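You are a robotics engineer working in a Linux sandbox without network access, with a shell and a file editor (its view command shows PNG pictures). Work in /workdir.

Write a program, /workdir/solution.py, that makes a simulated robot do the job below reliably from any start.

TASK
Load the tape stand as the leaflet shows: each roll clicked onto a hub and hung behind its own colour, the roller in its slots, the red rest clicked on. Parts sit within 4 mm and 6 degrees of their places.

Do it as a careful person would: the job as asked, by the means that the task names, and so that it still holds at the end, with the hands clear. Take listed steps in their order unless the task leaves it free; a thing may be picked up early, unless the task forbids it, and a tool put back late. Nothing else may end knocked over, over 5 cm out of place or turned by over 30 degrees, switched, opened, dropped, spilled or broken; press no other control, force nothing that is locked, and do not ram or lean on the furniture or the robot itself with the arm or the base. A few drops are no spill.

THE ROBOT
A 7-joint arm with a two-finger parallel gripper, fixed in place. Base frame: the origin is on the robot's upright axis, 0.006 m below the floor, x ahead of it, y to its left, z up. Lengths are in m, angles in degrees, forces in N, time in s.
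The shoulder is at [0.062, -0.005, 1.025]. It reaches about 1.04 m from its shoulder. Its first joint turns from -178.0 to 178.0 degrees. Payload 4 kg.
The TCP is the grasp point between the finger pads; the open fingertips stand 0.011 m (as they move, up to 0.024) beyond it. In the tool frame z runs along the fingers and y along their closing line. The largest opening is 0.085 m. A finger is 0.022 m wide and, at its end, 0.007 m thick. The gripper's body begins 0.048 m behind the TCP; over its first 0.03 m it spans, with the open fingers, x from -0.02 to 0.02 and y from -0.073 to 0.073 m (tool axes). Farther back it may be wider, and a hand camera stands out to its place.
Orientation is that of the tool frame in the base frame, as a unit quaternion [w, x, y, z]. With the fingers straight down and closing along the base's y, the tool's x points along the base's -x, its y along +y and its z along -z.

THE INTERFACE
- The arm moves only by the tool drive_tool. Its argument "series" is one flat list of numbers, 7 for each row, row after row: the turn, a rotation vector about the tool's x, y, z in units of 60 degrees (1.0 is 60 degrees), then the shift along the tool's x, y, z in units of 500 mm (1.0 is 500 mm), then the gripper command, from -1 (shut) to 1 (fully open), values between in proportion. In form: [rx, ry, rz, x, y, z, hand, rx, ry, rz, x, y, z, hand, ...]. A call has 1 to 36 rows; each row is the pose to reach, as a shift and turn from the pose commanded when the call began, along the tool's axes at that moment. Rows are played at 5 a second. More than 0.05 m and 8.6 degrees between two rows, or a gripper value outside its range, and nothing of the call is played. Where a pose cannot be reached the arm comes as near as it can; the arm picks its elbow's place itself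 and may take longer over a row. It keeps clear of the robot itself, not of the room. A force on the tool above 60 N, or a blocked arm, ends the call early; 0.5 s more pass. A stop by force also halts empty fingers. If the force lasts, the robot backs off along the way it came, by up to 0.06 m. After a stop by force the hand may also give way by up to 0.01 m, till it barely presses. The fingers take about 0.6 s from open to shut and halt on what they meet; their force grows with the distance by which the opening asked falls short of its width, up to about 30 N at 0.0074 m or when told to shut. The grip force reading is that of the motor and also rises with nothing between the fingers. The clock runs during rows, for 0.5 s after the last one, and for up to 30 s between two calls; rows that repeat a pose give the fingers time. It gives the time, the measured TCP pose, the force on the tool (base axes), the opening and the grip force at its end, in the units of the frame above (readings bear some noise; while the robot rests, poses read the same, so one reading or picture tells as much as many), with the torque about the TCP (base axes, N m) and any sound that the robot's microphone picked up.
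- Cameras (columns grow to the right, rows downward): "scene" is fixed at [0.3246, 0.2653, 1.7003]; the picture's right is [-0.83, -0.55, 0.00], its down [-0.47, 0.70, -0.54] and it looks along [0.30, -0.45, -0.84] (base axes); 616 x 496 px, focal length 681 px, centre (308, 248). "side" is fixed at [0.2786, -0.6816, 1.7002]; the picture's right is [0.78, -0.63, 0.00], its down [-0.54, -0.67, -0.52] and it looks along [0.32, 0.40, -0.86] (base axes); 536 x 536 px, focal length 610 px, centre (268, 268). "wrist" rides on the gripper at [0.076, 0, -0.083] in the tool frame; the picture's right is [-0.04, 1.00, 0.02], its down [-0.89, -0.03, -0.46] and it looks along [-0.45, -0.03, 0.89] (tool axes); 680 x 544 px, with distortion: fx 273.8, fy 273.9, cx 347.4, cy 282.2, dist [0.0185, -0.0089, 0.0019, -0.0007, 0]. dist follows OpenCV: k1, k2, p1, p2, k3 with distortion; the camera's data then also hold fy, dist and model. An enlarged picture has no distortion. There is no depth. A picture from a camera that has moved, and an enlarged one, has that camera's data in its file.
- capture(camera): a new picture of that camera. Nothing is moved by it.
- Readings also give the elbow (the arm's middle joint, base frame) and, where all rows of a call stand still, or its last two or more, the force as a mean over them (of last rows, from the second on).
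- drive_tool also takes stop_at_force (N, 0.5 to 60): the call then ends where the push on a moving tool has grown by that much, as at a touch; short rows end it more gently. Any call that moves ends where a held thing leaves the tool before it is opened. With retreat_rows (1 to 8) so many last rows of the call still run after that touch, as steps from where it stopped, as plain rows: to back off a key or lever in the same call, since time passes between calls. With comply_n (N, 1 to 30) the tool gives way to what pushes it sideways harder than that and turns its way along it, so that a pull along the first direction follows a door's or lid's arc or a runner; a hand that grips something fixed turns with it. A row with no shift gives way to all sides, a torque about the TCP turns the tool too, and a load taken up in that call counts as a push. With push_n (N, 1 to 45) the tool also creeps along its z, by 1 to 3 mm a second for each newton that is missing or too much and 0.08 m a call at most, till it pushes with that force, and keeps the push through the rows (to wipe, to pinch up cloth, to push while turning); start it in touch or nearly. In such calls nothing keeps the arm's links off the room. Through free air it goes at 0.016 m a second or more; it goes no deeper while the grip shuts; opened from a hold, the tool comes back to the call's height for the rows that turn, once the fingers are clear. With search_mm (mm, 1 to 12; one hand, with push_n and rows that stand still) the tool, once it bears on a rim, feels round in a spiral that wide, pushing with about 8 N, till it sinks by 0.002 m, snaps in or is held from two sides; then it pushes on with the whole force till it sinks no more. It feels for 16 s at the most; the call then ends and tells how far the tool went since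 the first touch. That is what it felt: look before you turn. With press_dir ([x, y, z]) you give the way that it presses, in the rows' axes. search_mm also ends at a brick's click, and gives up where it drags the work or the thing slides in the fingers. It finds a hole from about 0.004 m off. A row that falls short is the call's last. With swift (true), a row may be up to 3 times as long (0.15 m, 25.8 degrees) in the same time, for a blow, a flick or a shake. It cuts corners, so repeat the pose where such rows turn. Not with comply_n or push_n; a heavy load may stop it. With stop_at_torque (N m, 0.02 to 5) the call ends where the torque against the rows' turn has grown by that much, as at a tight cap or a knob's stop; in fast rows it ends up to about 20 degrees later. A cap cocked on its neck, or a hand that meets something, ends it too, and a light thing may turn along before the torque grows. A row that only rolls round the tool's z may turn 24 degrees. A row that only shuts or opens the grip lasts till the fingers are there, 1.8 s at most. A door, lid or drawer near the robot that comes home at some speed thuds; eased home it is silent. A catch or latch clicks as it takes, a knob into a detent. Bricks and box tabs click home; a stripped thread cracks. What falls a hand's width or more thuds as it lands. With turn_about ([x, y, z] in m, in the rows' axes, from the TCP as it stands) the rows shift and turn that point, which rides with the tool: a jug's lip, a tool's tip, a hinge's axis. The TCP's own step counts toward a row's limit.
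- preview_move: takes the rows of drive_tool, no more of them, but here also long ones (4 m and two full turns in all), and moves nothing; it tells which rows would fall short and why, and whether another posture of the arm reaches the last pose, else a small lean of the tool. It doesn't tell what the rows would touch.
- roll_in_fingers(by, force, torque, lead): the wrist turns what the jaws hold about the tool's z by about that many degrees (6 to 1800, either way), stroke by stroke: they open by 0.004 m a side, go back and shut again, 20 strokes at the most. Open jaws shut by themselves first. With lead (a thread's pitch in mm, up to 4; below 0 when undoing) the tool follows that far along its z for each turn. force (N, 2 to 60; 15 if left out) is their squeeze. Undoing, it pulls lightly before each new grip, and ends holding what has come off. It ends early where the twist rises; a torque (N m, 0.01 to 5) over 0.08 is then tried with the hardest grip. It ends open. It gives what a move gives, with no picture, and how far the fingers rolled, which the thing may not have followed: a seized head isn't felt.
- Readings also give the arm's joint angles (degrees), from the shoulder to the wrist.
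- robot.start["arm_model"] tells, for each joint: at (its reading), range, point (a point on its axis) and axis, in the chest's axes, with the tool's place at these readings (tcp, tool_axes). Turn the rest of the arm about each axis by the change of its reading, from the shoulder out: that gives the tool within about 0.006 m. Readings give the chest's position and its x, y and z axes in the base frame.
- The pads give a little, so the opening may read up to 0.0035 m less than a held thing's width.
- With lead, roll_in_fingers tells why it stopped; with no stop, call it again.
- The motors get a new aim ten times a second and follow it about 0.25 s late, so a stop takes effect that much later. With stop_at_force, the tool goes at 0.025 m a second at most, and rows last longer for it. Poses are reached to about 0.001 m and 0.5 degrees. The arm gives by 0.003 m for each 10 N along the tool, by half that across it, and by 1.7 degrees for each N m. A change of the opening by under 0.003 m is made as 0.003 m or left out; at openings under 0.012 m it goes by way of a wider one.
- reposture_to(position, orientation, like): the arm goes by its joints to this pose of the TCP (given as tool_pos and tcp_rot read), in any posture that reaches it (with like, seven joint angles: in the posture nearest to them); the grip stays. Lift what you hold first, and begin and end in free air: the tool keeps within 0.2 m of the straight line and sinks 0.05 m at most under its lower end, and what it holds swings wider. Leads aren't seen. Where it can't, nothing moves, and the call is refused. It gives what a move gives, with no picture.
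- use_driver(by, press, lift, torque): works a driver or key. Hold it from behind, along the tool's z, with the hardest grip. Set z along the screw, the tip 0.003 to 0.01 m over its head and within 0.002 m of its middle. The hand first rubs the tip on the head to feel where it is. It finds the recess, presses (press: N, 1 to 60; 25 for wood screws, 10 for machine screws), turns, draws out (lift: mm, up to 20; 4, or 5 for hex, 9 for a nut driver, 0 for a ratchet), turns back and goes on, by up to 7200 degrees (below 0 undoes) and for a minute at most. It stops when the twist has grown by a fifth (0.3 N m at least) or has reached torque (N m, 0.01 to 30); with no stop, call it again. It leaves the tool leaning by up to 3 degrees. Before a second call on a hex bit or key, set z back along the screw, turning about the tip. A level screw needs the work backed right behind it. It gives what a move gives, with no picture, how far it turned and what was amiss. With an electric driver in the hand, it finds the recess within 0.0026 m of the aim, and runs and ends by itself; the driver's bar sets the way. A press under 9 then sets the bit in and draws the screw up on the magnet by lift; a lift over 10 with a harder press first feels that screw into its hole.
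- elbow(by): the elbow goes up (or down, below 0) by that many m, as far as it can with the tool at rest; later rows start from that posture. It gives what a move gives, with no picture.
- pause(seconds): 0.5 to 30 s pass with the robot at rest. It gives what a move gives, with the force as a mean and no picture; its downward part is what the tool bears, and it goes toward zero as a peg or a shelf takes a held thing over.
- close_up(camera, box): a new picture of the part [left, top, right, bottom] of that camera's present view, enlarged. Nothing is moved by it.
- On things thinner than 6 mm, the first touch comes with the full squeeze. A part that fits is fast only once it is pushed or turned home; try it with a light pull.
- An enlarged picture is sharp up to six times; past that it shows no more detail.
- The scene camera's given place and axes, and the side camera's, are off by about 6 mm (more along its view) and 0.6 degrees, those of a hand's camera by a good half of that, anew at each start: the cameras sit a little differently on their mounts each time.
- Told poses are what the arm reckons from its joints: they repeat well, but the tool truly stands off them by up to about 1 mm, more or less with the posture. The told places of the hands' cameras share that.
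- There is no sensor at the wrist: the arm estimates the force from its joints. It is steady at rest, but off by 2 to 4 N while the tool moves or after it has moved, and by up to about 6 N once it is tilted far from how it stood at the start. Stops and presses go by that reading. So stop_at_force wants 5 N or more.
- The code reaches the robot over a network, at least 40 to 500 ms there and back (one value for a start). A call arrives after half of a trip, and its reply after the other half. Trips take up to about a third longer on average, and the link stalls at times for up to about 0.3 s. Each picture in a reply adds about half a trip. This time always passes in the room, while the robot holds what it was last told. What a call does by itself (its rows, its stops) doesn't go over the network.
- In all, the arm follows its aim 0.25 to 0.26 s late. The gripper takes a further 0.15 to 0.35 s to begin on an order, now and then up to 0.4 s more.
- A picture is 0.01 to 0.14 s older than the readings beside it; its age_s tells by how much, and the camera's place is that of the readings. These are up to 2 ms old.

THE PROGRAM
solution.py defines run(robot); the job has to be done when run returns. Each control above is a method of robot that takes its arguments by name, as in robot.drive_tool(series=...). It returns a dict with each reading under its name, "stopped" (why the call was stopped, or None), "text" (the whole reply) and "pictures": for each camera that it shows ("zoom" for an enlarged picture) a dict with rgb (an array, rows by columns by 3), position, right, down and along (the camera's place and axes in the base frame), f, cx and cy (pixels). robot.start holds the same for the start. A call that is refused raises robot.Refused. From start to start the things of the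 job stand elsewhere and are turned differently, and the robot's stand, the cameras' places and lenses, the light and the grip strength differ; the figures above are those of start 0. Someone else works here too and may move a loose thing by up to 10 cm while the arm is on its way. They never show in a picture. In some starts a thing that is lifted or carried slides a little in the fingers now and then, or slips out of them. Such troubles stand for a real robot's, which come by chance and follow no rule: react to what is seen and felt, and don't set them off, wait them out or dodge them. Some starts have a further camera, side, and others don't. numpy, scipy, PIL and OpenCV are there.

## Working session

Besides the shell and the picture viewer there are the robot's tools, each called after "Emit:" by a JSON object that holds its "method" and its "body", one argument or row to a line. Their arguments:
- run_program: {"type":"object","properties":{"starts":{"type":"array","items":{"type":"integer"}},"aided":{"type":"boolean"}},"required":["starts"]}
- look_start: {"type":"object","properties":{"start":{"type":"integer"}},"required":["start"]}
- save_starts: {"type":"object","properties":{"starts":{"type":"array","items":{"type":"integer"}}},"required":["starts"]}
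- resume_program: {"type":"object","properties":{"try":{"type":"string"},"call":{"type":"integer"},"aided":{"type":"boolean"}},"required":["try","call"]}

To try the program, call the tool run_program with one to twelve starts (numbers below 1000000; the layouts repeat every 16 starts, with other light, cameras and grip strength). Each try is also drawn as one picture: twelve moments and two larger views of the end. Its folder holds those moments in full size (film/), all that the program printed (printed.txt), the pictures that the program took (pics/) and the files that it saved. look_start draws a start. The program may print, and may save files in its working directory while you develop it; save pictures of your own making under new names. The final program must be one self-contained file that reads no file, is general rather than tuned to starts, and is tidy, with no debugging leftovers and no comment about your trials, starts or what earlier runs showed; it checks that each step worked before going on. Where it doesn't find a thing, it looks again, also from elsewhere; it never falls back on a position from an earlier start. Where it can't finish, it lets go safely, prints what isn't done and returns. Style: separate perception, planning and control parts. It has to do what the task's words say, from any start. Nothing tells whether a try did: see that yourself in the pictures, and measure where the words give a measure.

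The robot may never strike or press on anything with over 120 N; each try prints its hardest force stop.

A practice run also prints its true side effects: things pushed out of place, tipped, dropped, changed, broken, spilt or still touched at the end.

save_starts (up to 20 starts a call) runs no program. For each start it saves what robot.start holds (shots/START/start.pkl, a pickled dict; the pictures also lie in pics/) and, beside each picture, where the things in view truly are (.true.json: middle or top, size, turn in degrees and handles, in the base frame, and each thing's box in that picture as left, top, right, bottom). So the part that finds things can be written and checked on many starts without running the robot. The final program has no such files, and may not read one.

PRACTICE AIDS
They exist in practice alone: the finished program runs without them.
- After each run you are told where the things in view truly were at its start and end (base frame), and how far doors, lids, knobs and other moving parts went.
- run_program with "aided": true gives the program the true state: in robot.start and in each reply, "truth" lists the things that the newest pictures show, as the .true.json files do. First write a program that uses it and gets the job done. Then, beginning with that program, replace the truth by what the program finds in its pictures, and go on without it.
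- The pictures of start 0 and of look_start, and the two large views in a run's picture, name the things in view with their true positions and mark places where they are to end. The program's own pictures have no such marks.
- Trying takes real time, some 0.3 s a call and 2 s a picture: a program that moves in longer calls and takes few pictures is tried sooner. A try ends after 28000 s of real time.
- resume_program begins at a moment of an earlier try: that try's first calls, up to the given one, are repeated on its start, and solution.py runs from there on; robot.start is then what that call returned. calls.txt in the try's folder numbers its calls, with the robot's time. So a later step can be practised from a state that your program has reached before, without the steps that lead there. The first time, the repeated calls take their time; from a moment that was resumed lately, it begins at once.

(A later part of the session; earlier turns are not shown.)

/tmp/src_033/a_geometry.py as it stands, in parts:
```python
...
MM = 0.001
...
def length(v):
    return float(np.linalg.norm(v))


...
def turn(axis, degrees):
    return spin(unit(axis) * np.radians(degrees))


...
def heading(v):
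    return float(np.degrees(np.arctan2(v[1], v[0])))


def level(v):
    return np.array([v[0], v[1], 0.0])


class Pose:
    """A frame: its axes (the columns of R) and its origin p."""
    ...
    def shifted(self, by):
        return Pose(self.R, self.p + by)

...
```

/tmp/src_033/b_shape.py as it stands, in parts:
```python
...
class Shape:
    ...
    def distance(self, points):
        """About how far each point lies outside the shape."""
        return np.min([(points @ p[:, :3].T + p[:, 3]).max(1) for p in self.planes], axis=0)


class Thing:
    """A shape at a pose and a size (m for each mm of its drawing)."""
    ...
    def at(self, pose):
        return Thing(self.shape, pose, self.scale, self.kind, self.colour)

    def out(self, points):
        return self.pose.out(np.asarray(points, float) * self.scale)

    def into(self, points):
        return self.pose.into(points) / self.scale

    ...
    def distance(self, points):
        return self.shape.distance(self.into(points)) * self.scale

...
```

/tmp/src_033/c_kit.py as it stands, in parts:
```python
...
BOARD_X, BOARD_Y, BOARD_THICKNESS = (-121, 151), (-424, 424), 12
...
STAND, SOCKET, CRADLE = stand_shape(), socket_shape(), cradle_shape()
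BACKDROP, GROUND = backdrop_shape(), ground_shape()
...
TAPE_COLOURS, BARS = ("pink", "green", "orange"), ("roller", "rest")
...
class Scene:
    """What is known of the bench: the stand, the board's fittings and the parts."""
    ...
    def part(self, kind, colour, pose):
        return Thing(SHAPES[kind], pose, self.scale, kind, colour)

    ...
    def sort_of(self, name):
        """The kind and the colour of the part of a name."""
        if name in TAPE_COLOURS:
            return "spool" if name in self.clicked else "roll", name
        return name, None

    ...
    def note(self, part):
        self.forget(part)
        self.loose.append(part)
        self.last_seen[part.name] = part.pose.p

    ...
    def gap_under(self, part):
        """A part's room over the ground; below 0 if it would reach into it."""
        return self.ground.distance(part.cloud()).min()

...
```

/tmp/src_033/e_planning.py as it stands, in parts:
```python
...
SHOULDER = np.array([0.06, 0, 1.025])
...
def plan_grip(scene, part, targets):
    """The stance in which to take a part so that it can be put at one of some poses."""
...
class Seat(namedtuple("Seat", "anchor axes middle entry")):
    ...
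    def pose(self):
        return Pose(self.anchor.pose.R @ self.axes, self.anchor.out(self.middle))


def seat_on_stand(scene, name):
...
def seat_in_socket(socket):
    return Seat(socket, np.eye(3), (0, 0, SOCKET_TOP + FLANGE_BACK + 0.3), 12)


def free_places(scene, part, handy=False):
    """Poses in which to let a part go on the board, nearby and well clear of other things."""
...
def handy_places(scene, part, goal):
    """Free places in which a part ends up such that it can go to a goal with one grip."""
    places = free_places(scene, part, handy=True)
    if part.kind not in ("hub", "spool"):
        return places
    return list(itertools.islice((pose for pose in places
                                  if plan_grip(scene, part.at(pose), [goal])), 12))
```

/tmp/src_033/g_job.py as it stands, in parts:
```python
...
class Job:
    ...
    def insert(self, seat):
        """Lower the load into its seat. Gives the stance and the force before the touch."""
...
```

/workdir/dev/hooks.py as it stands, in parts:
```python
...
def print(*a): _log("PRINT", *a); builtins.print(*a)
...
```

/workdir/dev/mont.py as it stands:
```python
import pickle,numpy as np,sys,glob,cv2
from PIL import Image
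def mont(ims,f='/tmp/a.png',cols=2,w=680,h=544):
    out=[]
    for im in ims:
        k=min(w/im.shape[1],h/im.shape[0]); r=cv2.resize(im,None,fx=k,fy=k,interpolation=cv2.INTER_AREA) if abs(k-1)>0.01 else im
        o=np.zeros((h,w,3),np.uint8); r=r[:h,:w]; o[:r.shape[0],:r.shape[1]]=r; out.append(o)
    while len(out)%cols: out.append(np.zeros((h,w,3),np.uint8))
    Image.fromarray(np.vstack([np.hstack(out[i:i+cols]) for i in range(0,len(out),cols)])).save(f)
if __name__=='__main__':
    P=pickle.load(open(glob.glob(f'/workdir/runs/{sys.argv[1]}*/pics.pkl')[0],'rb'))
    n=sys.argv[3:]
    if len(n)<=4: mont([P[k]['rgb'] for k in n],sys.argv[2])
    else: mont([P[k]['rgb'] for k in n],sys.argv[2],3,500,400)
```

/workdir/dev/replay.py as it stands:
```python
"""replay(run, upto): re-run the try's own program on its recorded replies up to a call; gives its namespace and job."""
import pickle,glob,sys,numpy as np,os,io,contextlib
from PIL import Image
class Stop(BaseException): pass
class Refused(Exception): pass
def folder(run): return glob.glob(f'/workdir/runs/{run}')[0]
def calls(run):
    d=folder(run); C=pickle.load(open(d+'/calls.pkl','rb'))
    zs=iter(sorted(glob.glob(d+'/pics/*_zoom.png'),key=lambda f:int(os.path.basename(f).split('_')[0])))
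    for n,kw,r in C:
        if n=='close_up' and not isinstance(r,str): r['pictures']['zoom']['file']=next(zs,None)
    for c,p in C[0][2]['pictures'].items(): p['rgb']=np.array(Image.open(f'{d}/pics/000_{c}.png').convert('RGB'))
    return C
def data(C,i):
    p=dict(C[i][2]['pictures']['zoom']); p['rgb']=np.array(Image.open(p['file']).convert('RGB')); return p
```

```bash
cd /workdir && cat src/c_kit.py; sed -n 40,113p src/a_geometry.py
```

```text
# The stand's frame: origin under the middle of its base, x to its back, y to its left.
BASE_TOP, STAND_TOP = 19.8, 65.0
BAY_PITCH, BAY_X, BAY_Z = 64.55, 42.7, 55.7
ROLLER_X, ROLLER_Z = -13.5, 41.6
PIN_X, PIN_Y, POST_TOP = -45.8, 95.8, 37.8
LABEL_X = -66.9
BOARD_X, BOARD_Y, BOARD_THICKNESS = (-121, 151), (-424, 424), 12
SOCKET_PLACES, SOCKET_TOP = [(-45.4, 191.8), (-45.4, 277.6), (-45.4, 363.4)], 11.8
ROLL_RADIUS, ROLL_HALF = 28.6, 9.5
AXLE_RADIUS, BARREL_RADIUS, FLANGE_RADIUS, FLANGE_BACK = 4, 12.5, 18, 12.5
BAR_HALF_WIDTH, REST_HALF_HEIGHT = 9.0, 7.9


def add_fork(shape, x, y, top):
    """An upright plate with a chamfered slot."""
    half = [(4.7, top - 13.3), (4.7, top - 5.1), (8.55, top), (11, top), (18, BASE_TOP)]
    profile = half + [(-a, z) for a, z in half[::-1]]
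    faces = (y - 2.45, y + 2.45)
    for face in faces:
        shape.loop([(x + a, face, z) for a, z in profile])
    for a, z in profile:
        shape.line((x + a, faces[0], z), (x + a, faces[1], z))
    for side in (1, -1):
        prong = half[1:] + [(4.7, BASE_TOP)]
        shape.solid([(x + side * a, face, z) for a, z in prong for face in faces])
    shape.box((x - 6, x + 6), faces, (BASE_TOP, top - 13.3))


def rectangle(xs, ys, z):
    return [(xs[0], ys[0], z), (xs[1], ys[0], z), (xs[1], ys[1], z), (xs[0], ys[1], z)]


def stand_shape():
    shape = Shape(2.4)
    shape.box((-80, 80), (-115, 115), (0, BASE_TOP))
    shape.loop(rectangle((LABEL_X - 9.1, LABEL_X + 9.1), (-100.9, 100.9), BASE_TOP))
    for y in (-BAY_PITCH, 0, BAY_PITCH):
        shape.loop(rectangle((LABEL_X - 7.3, LABEL_X + 7.3), (y - 29.2, y + 29.2), BASE_TOP))
        for side in (1, -1):
            add_fork(shape, BAY_X, y + side * 16.35, STAND_TOP)
    for side in (1, -1):
        add_fork(shape, ROLLER_X, side * 94.45, 50.8)
        shape.cylinder(7.5, BASE_TOP, POST_TOP, (PIN_X, side * PIN_Y))
        shape.cylinder(4, POST_TOP, 43.5, (PIN_X, side * PIN_Y))
        shape.ring((PIN_X, side * PIN_Y, 45.8), 2.5)
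    return shape


def roll_shape():
    shape = Shape(1.5)
    shape.cylinder(ROLL_RADIUS, -ROLL_HALF, ROLL_HALF)
    for z, radius in itertools.product((-ROLL_HALF, ROLL_HALF), (12.85, 15.0)):
        shape.ring((0, 0, z), radius)
    return shape


def hub_shape():
    """Its z runs from the flange to the barrel's free end."""
    shape = Shape(1.2)
    shape.cylinder(FLANGE_RADIUS, -FLANGE_BACK, -ROLL_HALF)
    shape.cylinder(BARREL_RADIUS, -ROLL_HALF, 7.5)
    shape.ring((0, 0, 9.7), 10.8)
    shape.drum(10.8, 0, 9.7)
    shape.cylinder(7.5, 9.7, 12.7)
    shape.cylinder(AXLE_RADIUS, 12.7, 22.7)
    shape.cylinder(AXLE_RADIUS, -22.6, -FLANGE_BACK)
    for z in (23.7, -23.6):
        shape.ring((0, 0, z), 3)
    return shape


def spool_shape():
    """A roll on its hub."""
    shape = hub_shape()
    shape.include(roll_shape(), np.zeros(3))
    return shape


def socket_shape():
    shape = Shape(1.2)
    shape.cylinder(15, 0, SOCKET_TOP)
    shape.ring((0, 0, SOCKET_TOP), 4.7)
    return shape


def roller_shape():
    shape = Shape(1.5)
    shape.cylinder(BAR_HALF_WIDTH, -90.1, 90.1)
    shape.cylinder(AXLE_RADIUS, -100, 100)
    return shape


def rest_shape():
    shape = Shape(1.5)
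    xs, ys = (-BAR_HALF_WIDTH, BAR_HALF_WIDTH), (-106.8, 106.8)
    zs = (-REST_HALF_HEIGHT, REST_HALF_HEIGHT)
    shape.box(xs, ys, zs)
    for z in zs:
        shape.loop(rectangle(xs, ys, z))
        for y in (-PIN_Y, PIN_Y):
            shape.ring((0, y, z), 4.55)
    for x, y in itertools.product(xs, ys):
        shape.line((x, y, zs[0]), (x, y, zs[1]))
    return shape


def cradle_shape():
    """The two saddles on the board in which the roller is laid out."""
    shape = Shape(4)
    for y, (xs, top) in itertools.product((-353, -212), (((-70, -64), 14), ((-64, -46), 5),
                                                         ((-46, -40), 14))):
        shape.box(xs, (y - 6, y + 6), (0, top))
        shape.loop(rectangle(xs, (y - 6, y + 6), top))
    return shape


def backdrop_shape():
    """The room behind the board in which the leaflet stands."""
    shape = Shape()
    outline = [(160, -20), (290, 330), (600, 330), (600, -20)]
    shape.solid([(x, y, z) for x, z in outline for y in (-370, 370)])
    return shape


def ground_shape():
    """The table, the board and the stand's base plate."""
    shape = Shape(5)
    shape.box((-2000, 2000), (-2000, 2000), (-500, -BOARD_THICKNESS))
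    shape.box(BOARD_X, BOARD_Y, (-100, 0))
    shape.box((-80, 80), (-115, 115), (-100, BASE_TOP))
    shape.loop(rectangle(BOARD_X, BOARD_Y, 0))
    shape.loop(rectangle((-80, 80), (-115, 115), BASE_TOP))
    return shape


def fingertip(opening):
    """How far the fingertips stand beyond the TCP at an opening (both in m)."""
    return -0.033 + np.sqrt(0.057 ** 2 - (opening / 2 - 0.006) ** 2)


@lru_cache(maxsize=None)
def hand_shape(opening_mm):
    """The gripper with its camera, in mm in the tool frame."""
    shape, w, tip = Shape(), opening_mm / 2, fingertip(opening_mm * MM) / MM
    for s in (1, -1):
        shape.box((-11, 11), (s * w, s * (w + 7)), (tip - 39, tip))
        rib = [(7, w, tip - 5), (7, w + 10.5, tip - 5), (7, w + 13, tip - 14),
               (8, w + 14, tip - 42), (8, w, tip - 42)]
        links = [(14, w + 3, tip - 38), (14, w + 18, tip - 38), (14, w + 31, tip - 50),
                 (19, w + 1, tip - 54), (20, 8, -85), (20, 57 + w / 2.5, -85),
                 (20, 57 + w / 2.5, -68)]
        for corners in (rib, links):
            shape.solid([(t * x, s * y, z) for x, y, z in corners for t in (1, -1)])
    shape.box((-20, 20), (-34, 34), (-95, -48))
    shape.drum(42, -330, -94)
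    shape.box((62, 106), (-24, 24), (-114, -73))
    shape.box((-54, -28), (-19, 19), (-116, -75))
    shape.box((30, 78), (-47, 47), (-160, -132))
    return shape


def hand_at(tool, opening):
    return Thing(hand_shape(round(opening / MM)), tool, MM)


STAND, SOCKET, CRADLE = stand_shape(), socket_shape(), cradle_shape()
BACKDROP, GROUND = backdrop_shape(), ground_shape()
SHAPES = {"roll": roll_shape(), "hub": hub_shape(), "spool": spool_shape(),
          "roller": roller_shape(), "rest": rest_shape()}
TAPE_COLOURS, BARS = ("pink", "green", "orange"), ("roller", "rest")
FULL_OPENING, FINGER = 0.085, 0.007
PADS = np.array([0, 0, 0.012])  # About where the pads meet a part, in the tool frame.


def attitudes(*rows):
    """From rows of tilt about y, tilt about x and the middle's height: (axes, height)."""
    return [(turn(X, pitch) @ turn(Y, tilt), height) for tilt, pitch, height in rows]


# How each part lies on a flat top, and how it may lie on other things.
LYING = {"roll": attitudes((0, 0, 9.5), (90, 0, 28.6)),
         "hub": attitudes((0, 0, 24.5), (36, 0, 21.2), (108, 0, 13.6)),
         "spool": attitudes((0, 0, 24.5), (30, 0, 22.3), (90, 0, 28.6)),
         "roller": attitudes((0, 90, 12)),
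         "rest": attitudes((0, 0, 7.9))}
PROPPED = {kind: attitudes(*[(tilt, 0, height) for tilt in (0, 22, 45, 65, 88)
                             for height in (25, 50)]) for kind in ("roll", "spool")}
PROPPED["hub"] = attitudes(*[(tilt, 0, 28) for tilt in (20, 60, 85, 130, 170)])
PROPPED.update({kind: attitudes(*[(0, flat + pitch, height) for pitch, height in (
    (6, 20), (14, 32), (22, 45), (0, 32), (8, 48), (0, 60), (14, 65))])
    for kind, flat in (("roller", 90), ("rest", 0))})

# How a part is best laid out on a flat top so that it ends up handy, and how else it may be.
LAID_OUT = {"roll": attitudes((0, 0, 9.5)),
            "hub": attitudes((36, 0, 21.2)),
            "spool": attitudes((30, 0, 22.5), (150, 0, 22.5)),
            "roller": attitudes((0, 90, 9)),
            "rest": attitudes((0, 0, 7.9), (90, 0, 9))}
LET_GO = {"roll": attitudes((25, 0, 20.7), (50, 0, 28)),
          "hub": attitudes((108, 0, 13.6)),
          "spool": attitudes((55, 0, 29), (125, 0, 29)),
          "roller": attitudes((0, 100, 26)),
          "rest": attitudes((0, 10, 26.5))}


class Scene:
    """What is known of the bench: the stand, the board's fittings and the parts."""

    def __init__(self, stand, bay_colours):
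        self.stand, self.scale, self.bay_colours = stand, stand.scale, bay_colours
        self.ground, self.backdrop, self.cradle = (
            Thing(shape, stand.pose, stand.scale) for shape in (GROUND, BACKDROP, CRADLE))
        self.sockets = [Thing(SOCKET, Pose(stand.pose.R, stand.out((x, y, 0))), stand.scale)
                        for x, y in SOCKET_PLACES]
        self.loose, self.placed, self.last_seen = [], {}, {}
        self.clicked = set()  # The names of the parts that have been heard to click.
        self.fallen = set()  # The names of those that lie as they fell.
        self.hints = {}  # For each name, where that part lay last and where it was going.

    def part(self, kind, colour, pose):
        return Thing(SHAPES[kind], pose, self.scale, kind, colour)

    def things(self, but=None):
        """All that stands on the ground, except for one loose part."""
        loose = [t for t in self.loose if but is None or not self.same(t, but)]
        return [self.stand, self.cradle, *self.sockets, *self.placed.values(), *loose]

    @staticmethod
    def same(a, b):
        return a.name == b.name and (a.kind != "hub" or length(a.pose.p - b.pose.p) < 0.018)

    def named(self, name):
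        return [part for part in self.loose if part.name == name]

    def sort_of(self, name):
        """The kind and the colour of the part of a name."""
        if name in TAPE_COLOURS:
            return "spool" if name in self.clicked else "roll", name
        return name, None

    def missing(self, name):
        """How many parts of a name are neither in their places nor known to lie somewhere."""
        count = len(set(TAPE_COLOURS) - self.clicked) if name == "hub" else name not in self.placed
        return count - len(self.named(name))

    def forget(self, part):
        self.loose = [t for t in self.loose if not self.same(t, part)]

    def note(self, part):
        self.forget(part)
        self.loose.append(part)
        self.last_seen[part.name] = part.pose.p

    def socket_under(self, part):
        near = [s for s in self.sockets if length(level(s.pose.p - part.pose.p)) < 0.006]
        return near[0] if near else None

    def gap_under(self, part):
        """A part's room over the ground; below 0 if it would reach into it."""
        return self.ground.distance(part.cloud()).min()

    def floor_at(self, point):
        """The height of the flat top under a point."""
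        x, y, _ = self.stand.into(point)
        on_board = BOARD_X[0] < x < BOARD_X[1] and BOARD_Y[0] < y < BOARD_Y[1]
        z = BASE_TOP if abs(x) < 80 and abs(y) < 115 else 0 if on_board else -BOARD_THICKNESS
        return self.stand.pose.p[2] + z * self.scale
    return spin(unit(axis) * np.radians(degrees))


def turn_of(R):
    """Rotation vector of a matrix, in degrees."""
    return Rotation.from_matrix(R).as_rotvec(degrees=True)


def angle(a, b):
    return float(np.degrees(np.arctan2(length(np.cross(a, b)), np.dot(a, b))))


def swing(a, b):
    """The smallest rotation that takes direction a to direction b."""
    axis = np.cross(a, b)
    if length(axis) < 1e-9:
        axis = np.cross(a, X if abs(unit(a)[0]) < 0.9 else Y)
    return turn(axis, angle(a, b))


def heading(v):
    return float(np.degrees(np.arctan2(v[1], v[0])))


def level(v):
    return np.array([v[0], v[1], 0.0])


class Pose:
    """A frame: its axes (the columns of R) and its origin p."""

    def __init__(self, R=np.eye(3), p=(0, 0, 0)):
        self.R, self.p = np.array(R, float), np.array(p, float)

    x = property(lambda self: self.R[:, 0])
    y = property(lambda self: self.R[:, 1])
    z = property(lambda self: self.R[:, 2])

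    def __matmul__(self, other):
        return Pose(self.R @ other.R, self.out(other.p))

    def inverse(self):
        return Pose(self.R.T, -self.R.T @ self.p)

    def out(self, points):
        """Points of this frame, in the outer frame."""
        return np.asarray(points) @ self.R.T + self.p

    def into(self, points):
        """Points of the outer frame, in this frame."""
        return (np.asarray(points) - self.p) @ self.R

    def shifted(self, by):
        return Pose(self.R, self.p + by)

    def turned(self, R, about=None):
        about = self.p if about is None else about
        return Pose(R @ self.R, about + R @ (self.p - about))

    def matrix(self):
        M = np.eye(4)
        M[:3, :3], M[:3, 3] = self.R, self.p
        return M

    def gap(self, other):
        """The distance and the angle between two poses."""
        return length(other.p - self.p), length(turn_of(self.R.T @ other.R))


def frame(x, z):
    return np.stack([x, np.cross(z, x), z], 1)


DOWN = frame(X, -Z)
```

```bash
cd /workdir && cat dev/lib.py | head -60; ls dev; f=$(ls shots/100/pics/*scene*.true.json shots/100/*.true.json 2>/dev/null | head -1); echo $f; python - <<EOF
import json
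d=json.load(open("$f"))
for t in (d if isinstance(d,list) else d.get('things',d)):
    if 'leaflet' in str(t) or 'base' in str(t) or 'board' in str(t): print(t)
EOF
sed -n 255,300p runs/033_start200/calls.txt | cut -c1-150
```

```text
import glob,pickle,time,sys
for f in sorted(glob.glob('/workdir/src/[a-z]_*.py')): exec(compile(open(f).read(),f,'exec'))
from mont import mont
np.set_printoptions(precision=4,suppress=True,linewidth=170)
def overlay(pic,things,others=()):
    im=(pic.rgb*255).astype(np.uint8).copy()
    for t in things:
        for a in visible_edges(t,pic,others)[1]: cv2.circle(im,tuple((a*16).astype(int)),12,(0,255,255),-1,cv2.LINE_AA,4)
    return im
def tool_of(r): q=r['tcp_rot']; return Pose(Rotation.from_quat([*q[1:],q[0]]).as_matrix(),r['tool_pos'])

from replay import calls,data
def P4(M): return Pose(M[:3,:3],M[:3,3])
class St: pass
def state(C,i):
    "picture, scene, load as the program had them at call i"
    s=C[i][2]['state']; o=St(); o.pic=Picture(data(C,i),P4(s['br']),P4(s['cor']),s['opening']); o.tool=P4(s['tool']); o.opening=s['opening']; o.who=s['who']; o.truth=C[i][2].get('truth'); o.br=P4(s['br']); o.scene=o.load=o.held=None
    if s['scene']:
        d=s['scene']; sc=o.scene=Scene(Thing(STAND,P4(d['stand']),d['scale']),list(TAPE_COLOURS)); mk=lambda t: sc.part(t[0],t[1],P4(t[2]))
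        sc.loose=[mk(t) for t in d['loose']]; sc.placed={mk(t).name:mk(t) for t in d['placed']}; sc.clicked=d['mounted']
        o.guesses=[mk(t) for t in s.get('guesses',[])]; o.found=s.get('found') and mk(s['found'])
        if s['load']: o.load=mk(s['load']); o.held=o.load.at(o.tool@o.load.pose)
    return o
P1.pkl
bars.py
bars2.py
bright.py
build.sh
chaos.py
common.py
dimfit.py
dimfit2.py
dimfit3.py
dimfit4.py
e1.py
e2.py
e3.py
e4.py
ed.py
hooks.py
hues.py
lay.py
lib.py
looks.py
margins.sh
mock.py
mont.py
only_orange.py
only_rest.py
postures.py
reach.py
reg.py
replay.py
sum.sh
swings.py
t1.py
t2.py
t3.py
t4.py
t5.py
t6.py
t7.py
t8.py
t9.py
wide.py

255 437.1 s close_up
256 442.6 s reposture_to
257 445.7 s reposture_to
258 448.8 s reposture_to
259 451.9 s reposture_to
260 453.1 s drive_tool
261 453.3 s close_up
262 454.0 s close_up
263 459.3 s reposture_to
264 462.4 s reposture_to
265 463.7 s drive_tool
266 463.8 s close_up
267 464.6 s close_up
268 470.0 s reposture_to
269 473.1 s reposture_to
270 474.4 s drive_tool
271 474.6 s close_up
272 475.3 s close_up
273 480.6 s reposture_to
274 483.7 s reposture_to
275 486.9 s reposture_to
276 490.0 s reposture_to
277 491.3 s drive_tool
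278 491.4 s close_up
279 492.1 s close_up
280 497.5 s reposture_to
281 500.6 s reposture_to
282 501.8 s drive_tool
283 502.0 s close_up
284 502.7 s close_up
285 507.8 s reposture_to
286 510.9 s reposture_to
287 512.2 s drive_tool
288 512.4 s close_up
289 513.1 s close_up
290 518.2 s reposture_to
291 521.3 s reposture_to
292 524.4 s reposture_to
293 527.5 s reposture_to
294 528.8 s drive_tool
295 528.9 s close_up
296 529.6 s close_up
297 534.7 s reposture_to
298 537.8 s reposture_to
299 539.0 s drive_tool
300 539.2 s close_upTraceback (most recent call last):
  File "<stdin>", line 2, in <module>
FileNotFoundError: [Errno 2] No such file or directory: ''
```

```bash
cd /workdir && find . -name "*.true.json" | head -3; find . -name "*.true.json" | wc -l; python - <<'EOF'
import json,glob,numpy as np
fs=sorted(glob.glob('shots/*/**/*.true.json',recursive=True))
d=json.load(open(fs[0])); print(str(d)[:1500])
EOF
```

```text
./shots/3068/pics/000_wrist.true.json
./shots/3068/pics/000_side.true.json
./shots/3068/pics/000_scene.true.json
378
{'time_s': 0.0, 'things': [{'name': 'tape hub', 'centre': [0.644, -0.155, 0.728], 'size': [0.032, 0.032, 0.042], 'yaw': -96.0, 'tilt': 0, 'foot_top_z': [0.707, 0.748], 'box': [282, 288, 301, 308]}, {'name': 'tape hub', 'centre': [0.652, -0.081, 0.728], 'size': [0.032, 0.032, 0.042], 'yaw': -96.0, 'tilt': 0, 'foot_top_z': [0.707, 0.748], 'box': [251, 320, 271, 340]}, {'name': 'tape hub', 'centre': [0.661, -0.007, 0.728], 'size': [0.032, 0.032, 0.042], 'yaw': -176.0, 'tilt': 0, 'foot_top_z': [0.707, 0.748], 'box': [217, 353, 238, 374]}, {'name': 'guide roller', 'centre': [0.59, -0.565, 0.719], 'size': [0.016, 0.016, 0.176], 'yaw': -6.0, 'tilt': 90, 'foot_top_z': [0.71, 0.728], 'box': [412, 125, 468, 183]}, {'name': 'pink marking tape roll',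 'centre': [0.734, -0.169, 0.714], 'size': [0.05, 0.049, 0.017], 'yaw': -99.0, 'tilt': 0, 'foot_top_z': [0.706, 0.723], 'box': [238, 252, 268, 283]}, {'name': 'green marking tape roll', 'centre': [0.744, -0.091, 0.714], 'size': [0.05, 0.049, 0.017], 'yaw': 141.0, 'tilt': 0, 'foot_top_z': [0.706, 0.723], 'box': [203, 283, 235, 314]}, {'name': 'orange marking tape roll', 'centre': [0.779, -0.01, 0.714], 'size': [0.05, 0.049, 0.017], 'yaw': -100.0, 'tilt': 0, 'foot_top_z': [0.706, 0.723], 'box': [154, 308, 187, 341]}, {'name': 'red tape rest', 'centre': [0.646, -0.628, 0.713], 'size': [0.186, 0.016, 0.014], 'yaw': 63.0, 'tilt': 0, 'foot_top_z': [0.706, 0.72], 'box': [388, 100, 472, 145]}]}
```

```bash
cd /workdir && python - <<'EOF'
import json,glob,numpy as np,collections
seen={}
for s in sorted(glob.glob('shots/*'),key=lambda s:int(s.split('/')[1])):
    T={}
    for f in glob.glob(s+'/pics/*.true.json'):
        for t in json.load(open(f))['things']: T[t['name']]=t
    n=int(s.split('/')[1])
    seen.setdefault(n%16,[]).append((n,T))
for k in sorted(seen):
    c=0
    for n,T in seen[k]:
        if 'tape stand leaflet' in T and 'tape stand base' in T:
            b,l=T['tape stand base'],T['tape stand leaflet']
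            sc=max(b['size'])/230
            a=np.radians(b['yaw']+90); R=np.array([[np.cos(a),-np.sin(a),0],[np.sin(a),np.cos(a),0],[0,0,1]])
            o=np.array([*b['centre'][:2],b['foot_top_z'][0]])
            print(k,n,'scale',round(sc*1000,3),np.round((np.array(l['centre'])-o)@R/sc),np.round(np.array(l['size'])/sc),l['size'],l['yaw']-b['yaw'],l['tilt'],np.round((np.array(l['foot_top_z'])-o[2])/sc)); c+=1
            if c==1: break
    if not c: print(k,'none',set().union(*[set(T) for n,T in seen[k]]))
EOF
```

```text
0 none {'red tape rest', 'tape hub', 'guide roller', 'tape stand parts board', 'green marking tape roll', 'tape stand base', 'pink marking tape roll', 'orange marking tape roll'}
1 none {'red tape rest', 'tape hub', 'guide roller', 'tape stand parts board', 'green marking tape roll', 'tape stand base', 'pink marking tape roll', 'orange marking tape roll'}
2 none {'red tape rest', 'tape hub', 'guide roller', 'tape stand parts board', 'green marking tape roll', 'tape stand base', 'pink marking tape roll', 'orange marking tape roll'}
3 none {'red tape rest', 'tape hub', 'guide roller', 'tape stand parts board', 'green marking tape roll', 'tape stand base', 'pink marking tape roll', 'orange marking tape roll'}
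4 none {'red tape rest', 'tape hub', 'guide roller', 'tape stand parts board', 'green marking tape roll', 'tape stand base', 'pink marking tape roll', 'orange marking tape roll'}
5 none {'red tape rest', 'tape hub', 'guide roller', 'tape stand parts board', 'green marking tape roll', 'tape stand base', 'pink marking tape roll', 'orange marking tape roll'}
6 3062 scale 0.922 [281.  28. 127.] [450. 182. 276.] [0.415, 0.168, 0.254] 2.0 0 [-12. 265.]
7 none {'red tape rest', 'tape hub', 'guide roller', 'tape stand parts board', 'green marking tape roll', 'tape stand base', 'pink marking tape roll', 'orange marking tape roll'}
8 none {'red tape rest', 'tape hub', 'guide roller', 'tape stand parts board', 'green marking tape roll', 'tape stand base', 'pink marking tape roll', 'orange marking tape roll'}
9 none {'red tape rest', 'tape hub', 'guide roller', 'tape stand parts board', 'green marking tape roll', 'tape stand base', 'pink marking tape roll', 'orange marking tape roll'}
10 none {'red tape rest', 'tape hub', 'guide roller', 'tape stand parts board', 'green marking tape roll', 'tape stand base', 'pink marking tape roll', 'orange marking tape roll'}
11 none {'red tape rest', 'tape hub', 'guide roller', 'tape stand parts board', 'green marking tape roll', 'tape stand base', 'pink marking tape roll', 'orange marking tape roll'}
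12 none {'red tape rest', 'tape hub', 'guide roller', 'tape stand parts board', 'green marking tape roll', 'tape stand base', 'pink marking tape roll', 'orange marking tape roll'}
13 none {'red tape rest', 'tape hub', 'guide roller', 'tape stand parts board', 'green marking tape roll', 'tape stand base', 'pink marking tape roll', 'orange marking tape roll'}
14 3070 scale 1.026 [281.  27. 128.] [463. 216. 278.] [0.475, 0.222, 0.285] -2.0 0 [-12. 266.]
15 none {'red tape rest', 'tape hub', 'guide roller', 'tape stand parts board', 'green marking tape roll', 'tape stand base', 'pink marking tape roll', 'orange marking tape roll'}
```

View /workdir/runs/033_start200/pics/520_zoom.png

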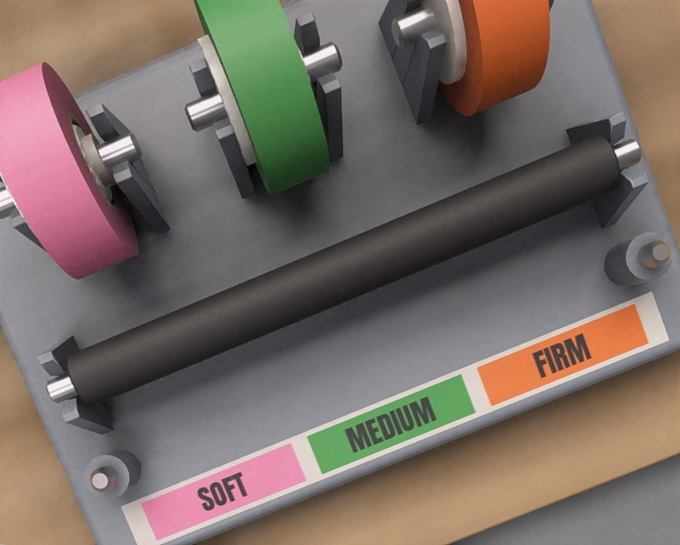

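```bash
cd /workdir; cat dev/reach.py | head -50; cat > /tmp/r200.py <<'EOF'
import sys; sys.path.insert(0,'/workdir/dev')
from lib import *
sc=1.05*MM
stand=Thing(STAND,Pose(turn(Z,2),(0.662,-0.274,0.850)),sc)
for back in (0,0.01,0.02,0.04,0.06,1):
    s=Scene(stand,list(TAPE_COLOURS))
    s.backdrop=Thing(BACKDROP,stand.pose.shifted(back*X),sc)
    for n in (*TAPE_COLOURS,'roller'):
        s.clicked=set(TAPE_COLOURS)
        s.placed[n]=s.part(*s.sort_of(n),seat_on_stand(s,n).pose)
    rest=s.part('rest',None,Pose(turn(Z,4),(0.851,-0.609,0.846)))
    s.note(rest)
    g=plan_grip(s,rest,[seat_on_stand(s,'rest').pose])
    h=plan_grip(s,rest,handy_places(s,rest,None))
    f=plan_grip(s,rest,free_places(s,rest))
    print(back,stand.into(rest.pose.p),[x and (round(x.cost,2),x.skew,x.tool.p,x.tool.z,x.opening) for x in (g,h,f)])
EOF
cd dev && OMP_NUM_THREADS=1 python /tmp/r200.py
```

```text
import json
exec(open('/workdir/src/a_geometry.py').read())
DOWN=np.diag([1.,-1,-1])
def ik(R,p):
    w=p-R[:,2]*0.3096-np.array([0.06,0,1.025]); d=length(w); a,b=0.4208,0.3143
    if d>a+b: return None
    q4=np.degrees(np.arccos(np.clip((d*d-a*a-b*b)/(2*a*b),-1,1))); q1=heading(w)
    q2=angle(w,Z)-np.degrees(np.arctan2(b*np.sin(np.radians(q4)),a+b*np.cos(np.radians(q4))))
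    e=Rotation.from_matrix((turn(Z,q1)@turn(Y,q2+q4)).T@R@turn(Z,180)).as_euler('ZYZ',degrees=True)
    return np.array([q1,q2,0,q4,-e[0],e[1],-e[2]])
def ok(R,p):
    q=ik(R,p); return q is not None and 25<q[3]<140 and 12<q[5]<110 and abs(q[6])<165
def things(s):
    seen={}
    for c in ['scene','side']:
        for t in json.load(open(f'../shots/{s}/pics/000_{c}.true.json'))['things']: seen[(t['name'],tuple(t['centre']))]=t
    return list(seen.values())
if __name__=='__main__':
  for s in range(16):
    T=things(s); rl=[t for t in T if 'roller' in t['name']][0]; k=rl['size'][2]/200; Rs=turn(Z,rl['yaw']); st=Pose(Rs,rl['centre']-Rs@np.array([-55,-280,15])*k)
    out=[]
    for th in (45,55,65):
        row=[]
        for y in (65,0,-65):
            b=[b for b in range(0,90,5) if all(ok(R:=Rs@turn(Y,-b)@turn(Z,-90)@turn(Y,90-th)@DOWN,st.out(np.array([43,y,56])*k)-0.008*R[:,2]+h*Z) for h in (0,0.04))]
            row.append(b[0] if b else None)
        out.append(row)
    def lean(p):
        p=np.array(p); return [b for b in range(0,90,5) if all(ok(turn(Z,heading(p-[.06,0,0]))@turn(Y,-b)@DOWN,p+h*Z) for h in (0.01,0.06))][:1]
    print(s,st.p.round(2),out,'rolls',[lean(t['centre'])[0] for t in T if 'marking' in t['name']],'roller',lean(rl['centre']),'rest',lean([t for t in T if 'rest' in t['name']][0]['centre']),'pins',[lean(st.out(np.array([-46,y,56])*k))[0] for y in (96,0,-96)])
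0 [ 168.7557 -325.1352   -3.8095] [None, None, None]
0.01 [ 168.7557 -325.1352   -3.8095] [None, None, None]
0.02 [ 168.7557 -325.1352   -3.8095] [None, None, None]
0.04 [ 168.7557 -325.1352   -3.8095] [None, None, None]
0.06 [ 168.7557 -325.1352   -3.8095] [None, None, None]
1 [ 168.7557 -325.1352   -3.8095] [(np.float64(7.07), 57, array([ 0.8387, -0.5398,  0.8669]), array([ 0.65  , -0.3603, -0.6691]), 0.085), (np.float64(7.07), 57, array([ 0.8387, -0.5398,  0.8669]), array([ 0.65  , -0.3603, -0.6691]), 0.085), (np.float64(7.07), 57, array([ 0.8387, -0.5398,  0.8669]), array([ 0.65  , -0.3603, -0.6691]), 0.085)]
```

```bash
cd /workdir/dev && nproc && cat > moved.py <<'EOF'
import sys,json
from lib import *
from multiprocessing import Pool
def things(s):
    seen={}
    for f in glob.glob(f'../shots/{s}/pics/000_*.true.json'):
        for t in json.load(open(f))['things']: seen[(t['name'],tuple(t['centre']))]=t
    return list(seen.values())
def case(a):
    s,i=a; rng=np.random.default_rng(s*1000+i)
    T=things(s); rl=[t for t in T if 'roller' in t['name']][0]; k=rl['size'][2]/200; Rs=turn(Z,rl['yaw'])
    stand=Thing(STAND,Pose(Rs,rl['centre']-Rs@np.array([-55,-280,15])*k),k)
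    sc=Scene(stand,list(TAPE_COLOURS))
    name=('rest','pink','rest','green','rest','orange')[i%6]
    order=[*TAPE_COLOURS,*BARS]
    for n in order[:order.index(name)]:
        if n in TAPE_COLOURS: sc.clicked.add(n)
        sc.placed[n]=sc.part(*sc.sort_of(n),seat_on_stand(sc,n).pose)
    for n in order[order.index(name)+1:3]:
        sc.note(sc.part('roll',n,Pose(p=[t for t in T if n in t['name']][0]['centre'])))
    hubs=[sc.part('hub',None,seat_in_socket(x).pose) for x in sc.sockets[:3-len(sc.clicked)]]
    for h in hubs: sc.note(h)
    t=[t for t in T if name in t['name']][0]
    while True:
        d=turn(Z,rng.uniform(0,360))@X*rng.uniform(.03,.1)
        part=sc.part(*sc.sort_of(name),Pose(turn(Z,t['yaw']+90+rng.uniform(-20,20)),t['centre']+d))
        x,y,_=stand.into(part.pose.p); on=BOARD_X[0]<x<BOARD_X[1] and abs(y)<BOARD_Y[1]
        part=part.at(Pose(part.pose.R,stand.out((x,y,(7.9 if name=='rest' else 9.5)-12*(not on)))))
        cloud=np.vstack([t.cloud() for t in sc.things()])
        if part.distance(cloud).min()>0.003 and sc.gap_under(part)>-0.001: break
    sc.note(part)
    goal=seat_on_stand(sc,'rest').pose if name=='rest' else hubs[-1].pose
    def ok(): return bool(plan_grip(sc,part,[goal]) or plan_grip(sc,part,free_places(sc,part)))
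    r=ok()
    if not r: sc.backdrop=Thing(BACKDROP,stand.pose.shifted(X),k)
    return s,name,on,r,r or ok(),round(x),round(y),round(heading(part.pose.y)),round(length(level(part.pose.p-SHOULDER)),2)
if __name__=='__main__':
    with Pool(int(sys.argv[1])) as p: R=p.map(case,[(s,i) for s in range(16) for i in range(int(sys.argv[2]))],4)
    for kind in (True,False):
        for on in (True,False):
            r=[x for x in R if (x[1]=='rest')==kind and x[2]==on]
            print('rest' if kind else 'roll','on' if on else 'off',len(r),'ok',sum(x[3] for x in r),'ok without backdrop',sum(x[4] for x in r))
    for x in R:
        if not x[3]: print(x)
EOF
time OMP_NUM_THREADS=1 python moved.py $(nproc) 36
```

```text
2
rest on 288 ok 284 ok without backdrop 288
rest off 0 ok 0 ok without backdrop 0
roll on 275 ok 273 ok without backdrop 275
roll off 13 ok 10 ok without backdrop 13
(6, 'green', np.True_, False, True, 150, 141, -155, 0.66)
(6, 'green', np.False_, False, True, 194, 161, -155, 0.7)
(10, 'orange', np.False_, False, True, 183, 133, -10, 0.8)
(10, 'orange', np.False_, False, True, 193, 197, -11, 0.81)
(11, 'rest', np.True_, False, True, 108, -346, -165, 0.93)
(11, 'rest', np.True_, False, True, 73, -385, -163, 0.93)
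(11, 'rest', np.True_, False, True, 121, -345, -150, 0.94)
(11, 'rest', np.True_, False, True, 91, -364, -158, 0.93)
(13, 'pink', np.True_, False, True, 149, 256, -75, 0.71)
real	2m24.067s
user	4m43.831s
sys	0m0.164s
```

```bash
cd /workdir && cat dev/mont.py; ls runs/033_start200/pics | head -8; cat runs/033_start200/pics/$(ls runs/033_start200/pics | grep zoom.json | head -1); python - <<'EOF'
import glob,cv2,numpy as np
ims=[]
for s in range(200,212):
    f=sorted(glob.glob(f'runs/033_start{s}/pics/*_zoom.png'))[0]
    ims.append(cv2.resize(cv2.imread(f),(400,320),interpolation=cv2.INTER_AREA))
cv2.imwrite('/tmp/m.png',np.vstack([np.hstack(ims[i:i+4]) for i in (0,4,8)]))
EOF
```

```text
import pickle,numpy as np,sys,glob,cv2
from PIL import Image
def mont(ims,f='/tmp/a.png',cols=2,w=680,h=544):
    out=[]
    for im in ims:
        k=min(w/im.shape[1],h/im.shape[0]); r=cv2.resize(im,None,fx=k,fy=k,interpolation=cv2.INTER_AREA) if abs(k-1)>0.01 else im
        o=np.zeros((h,w,3),np.uint8); r=r[:h,:w]; o[:r.shape[0],:r.shape[1]]=r; out.append(o)
    while len(out)%cols: out.append(np.zeros((h,w,3),np.uint8))
    Image.fromarray(np.vstack([np.hstack(out[i:i+cols]) for i in range(0,len(out),cols)])).save(f)
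if __name__=='__main__':
    P=pickle.load(open(glob.glob(f'/workdir/runs/{sys.argv[1]}*/pics.pkl')[0],'rb'))
    n=sys.argv[3:]
    if len(n)<=4: mont([P[k]['rgb'] for k in n],sys.argv[2])
    else: mont([P[k]['rgb'] for k in n],sys.argv[2],3,500,400)
000_scene.json
000_scene.png
000_side.json
000_side.png
000_wrist.json
000_wrist.png
006_zoom.json
006_zoom.png
{"position": [0.4444, 0.0006, 1.2495], "right": [0.0593, -0.9982, -0.0046], "down": [-0.9959, -0.0588, -0.0675], "along": [0.0672, 0.0086, -0.9977], "f": 252.4, "cx": 351.7, "cy": 269.3, "age_s": 0.027}
```

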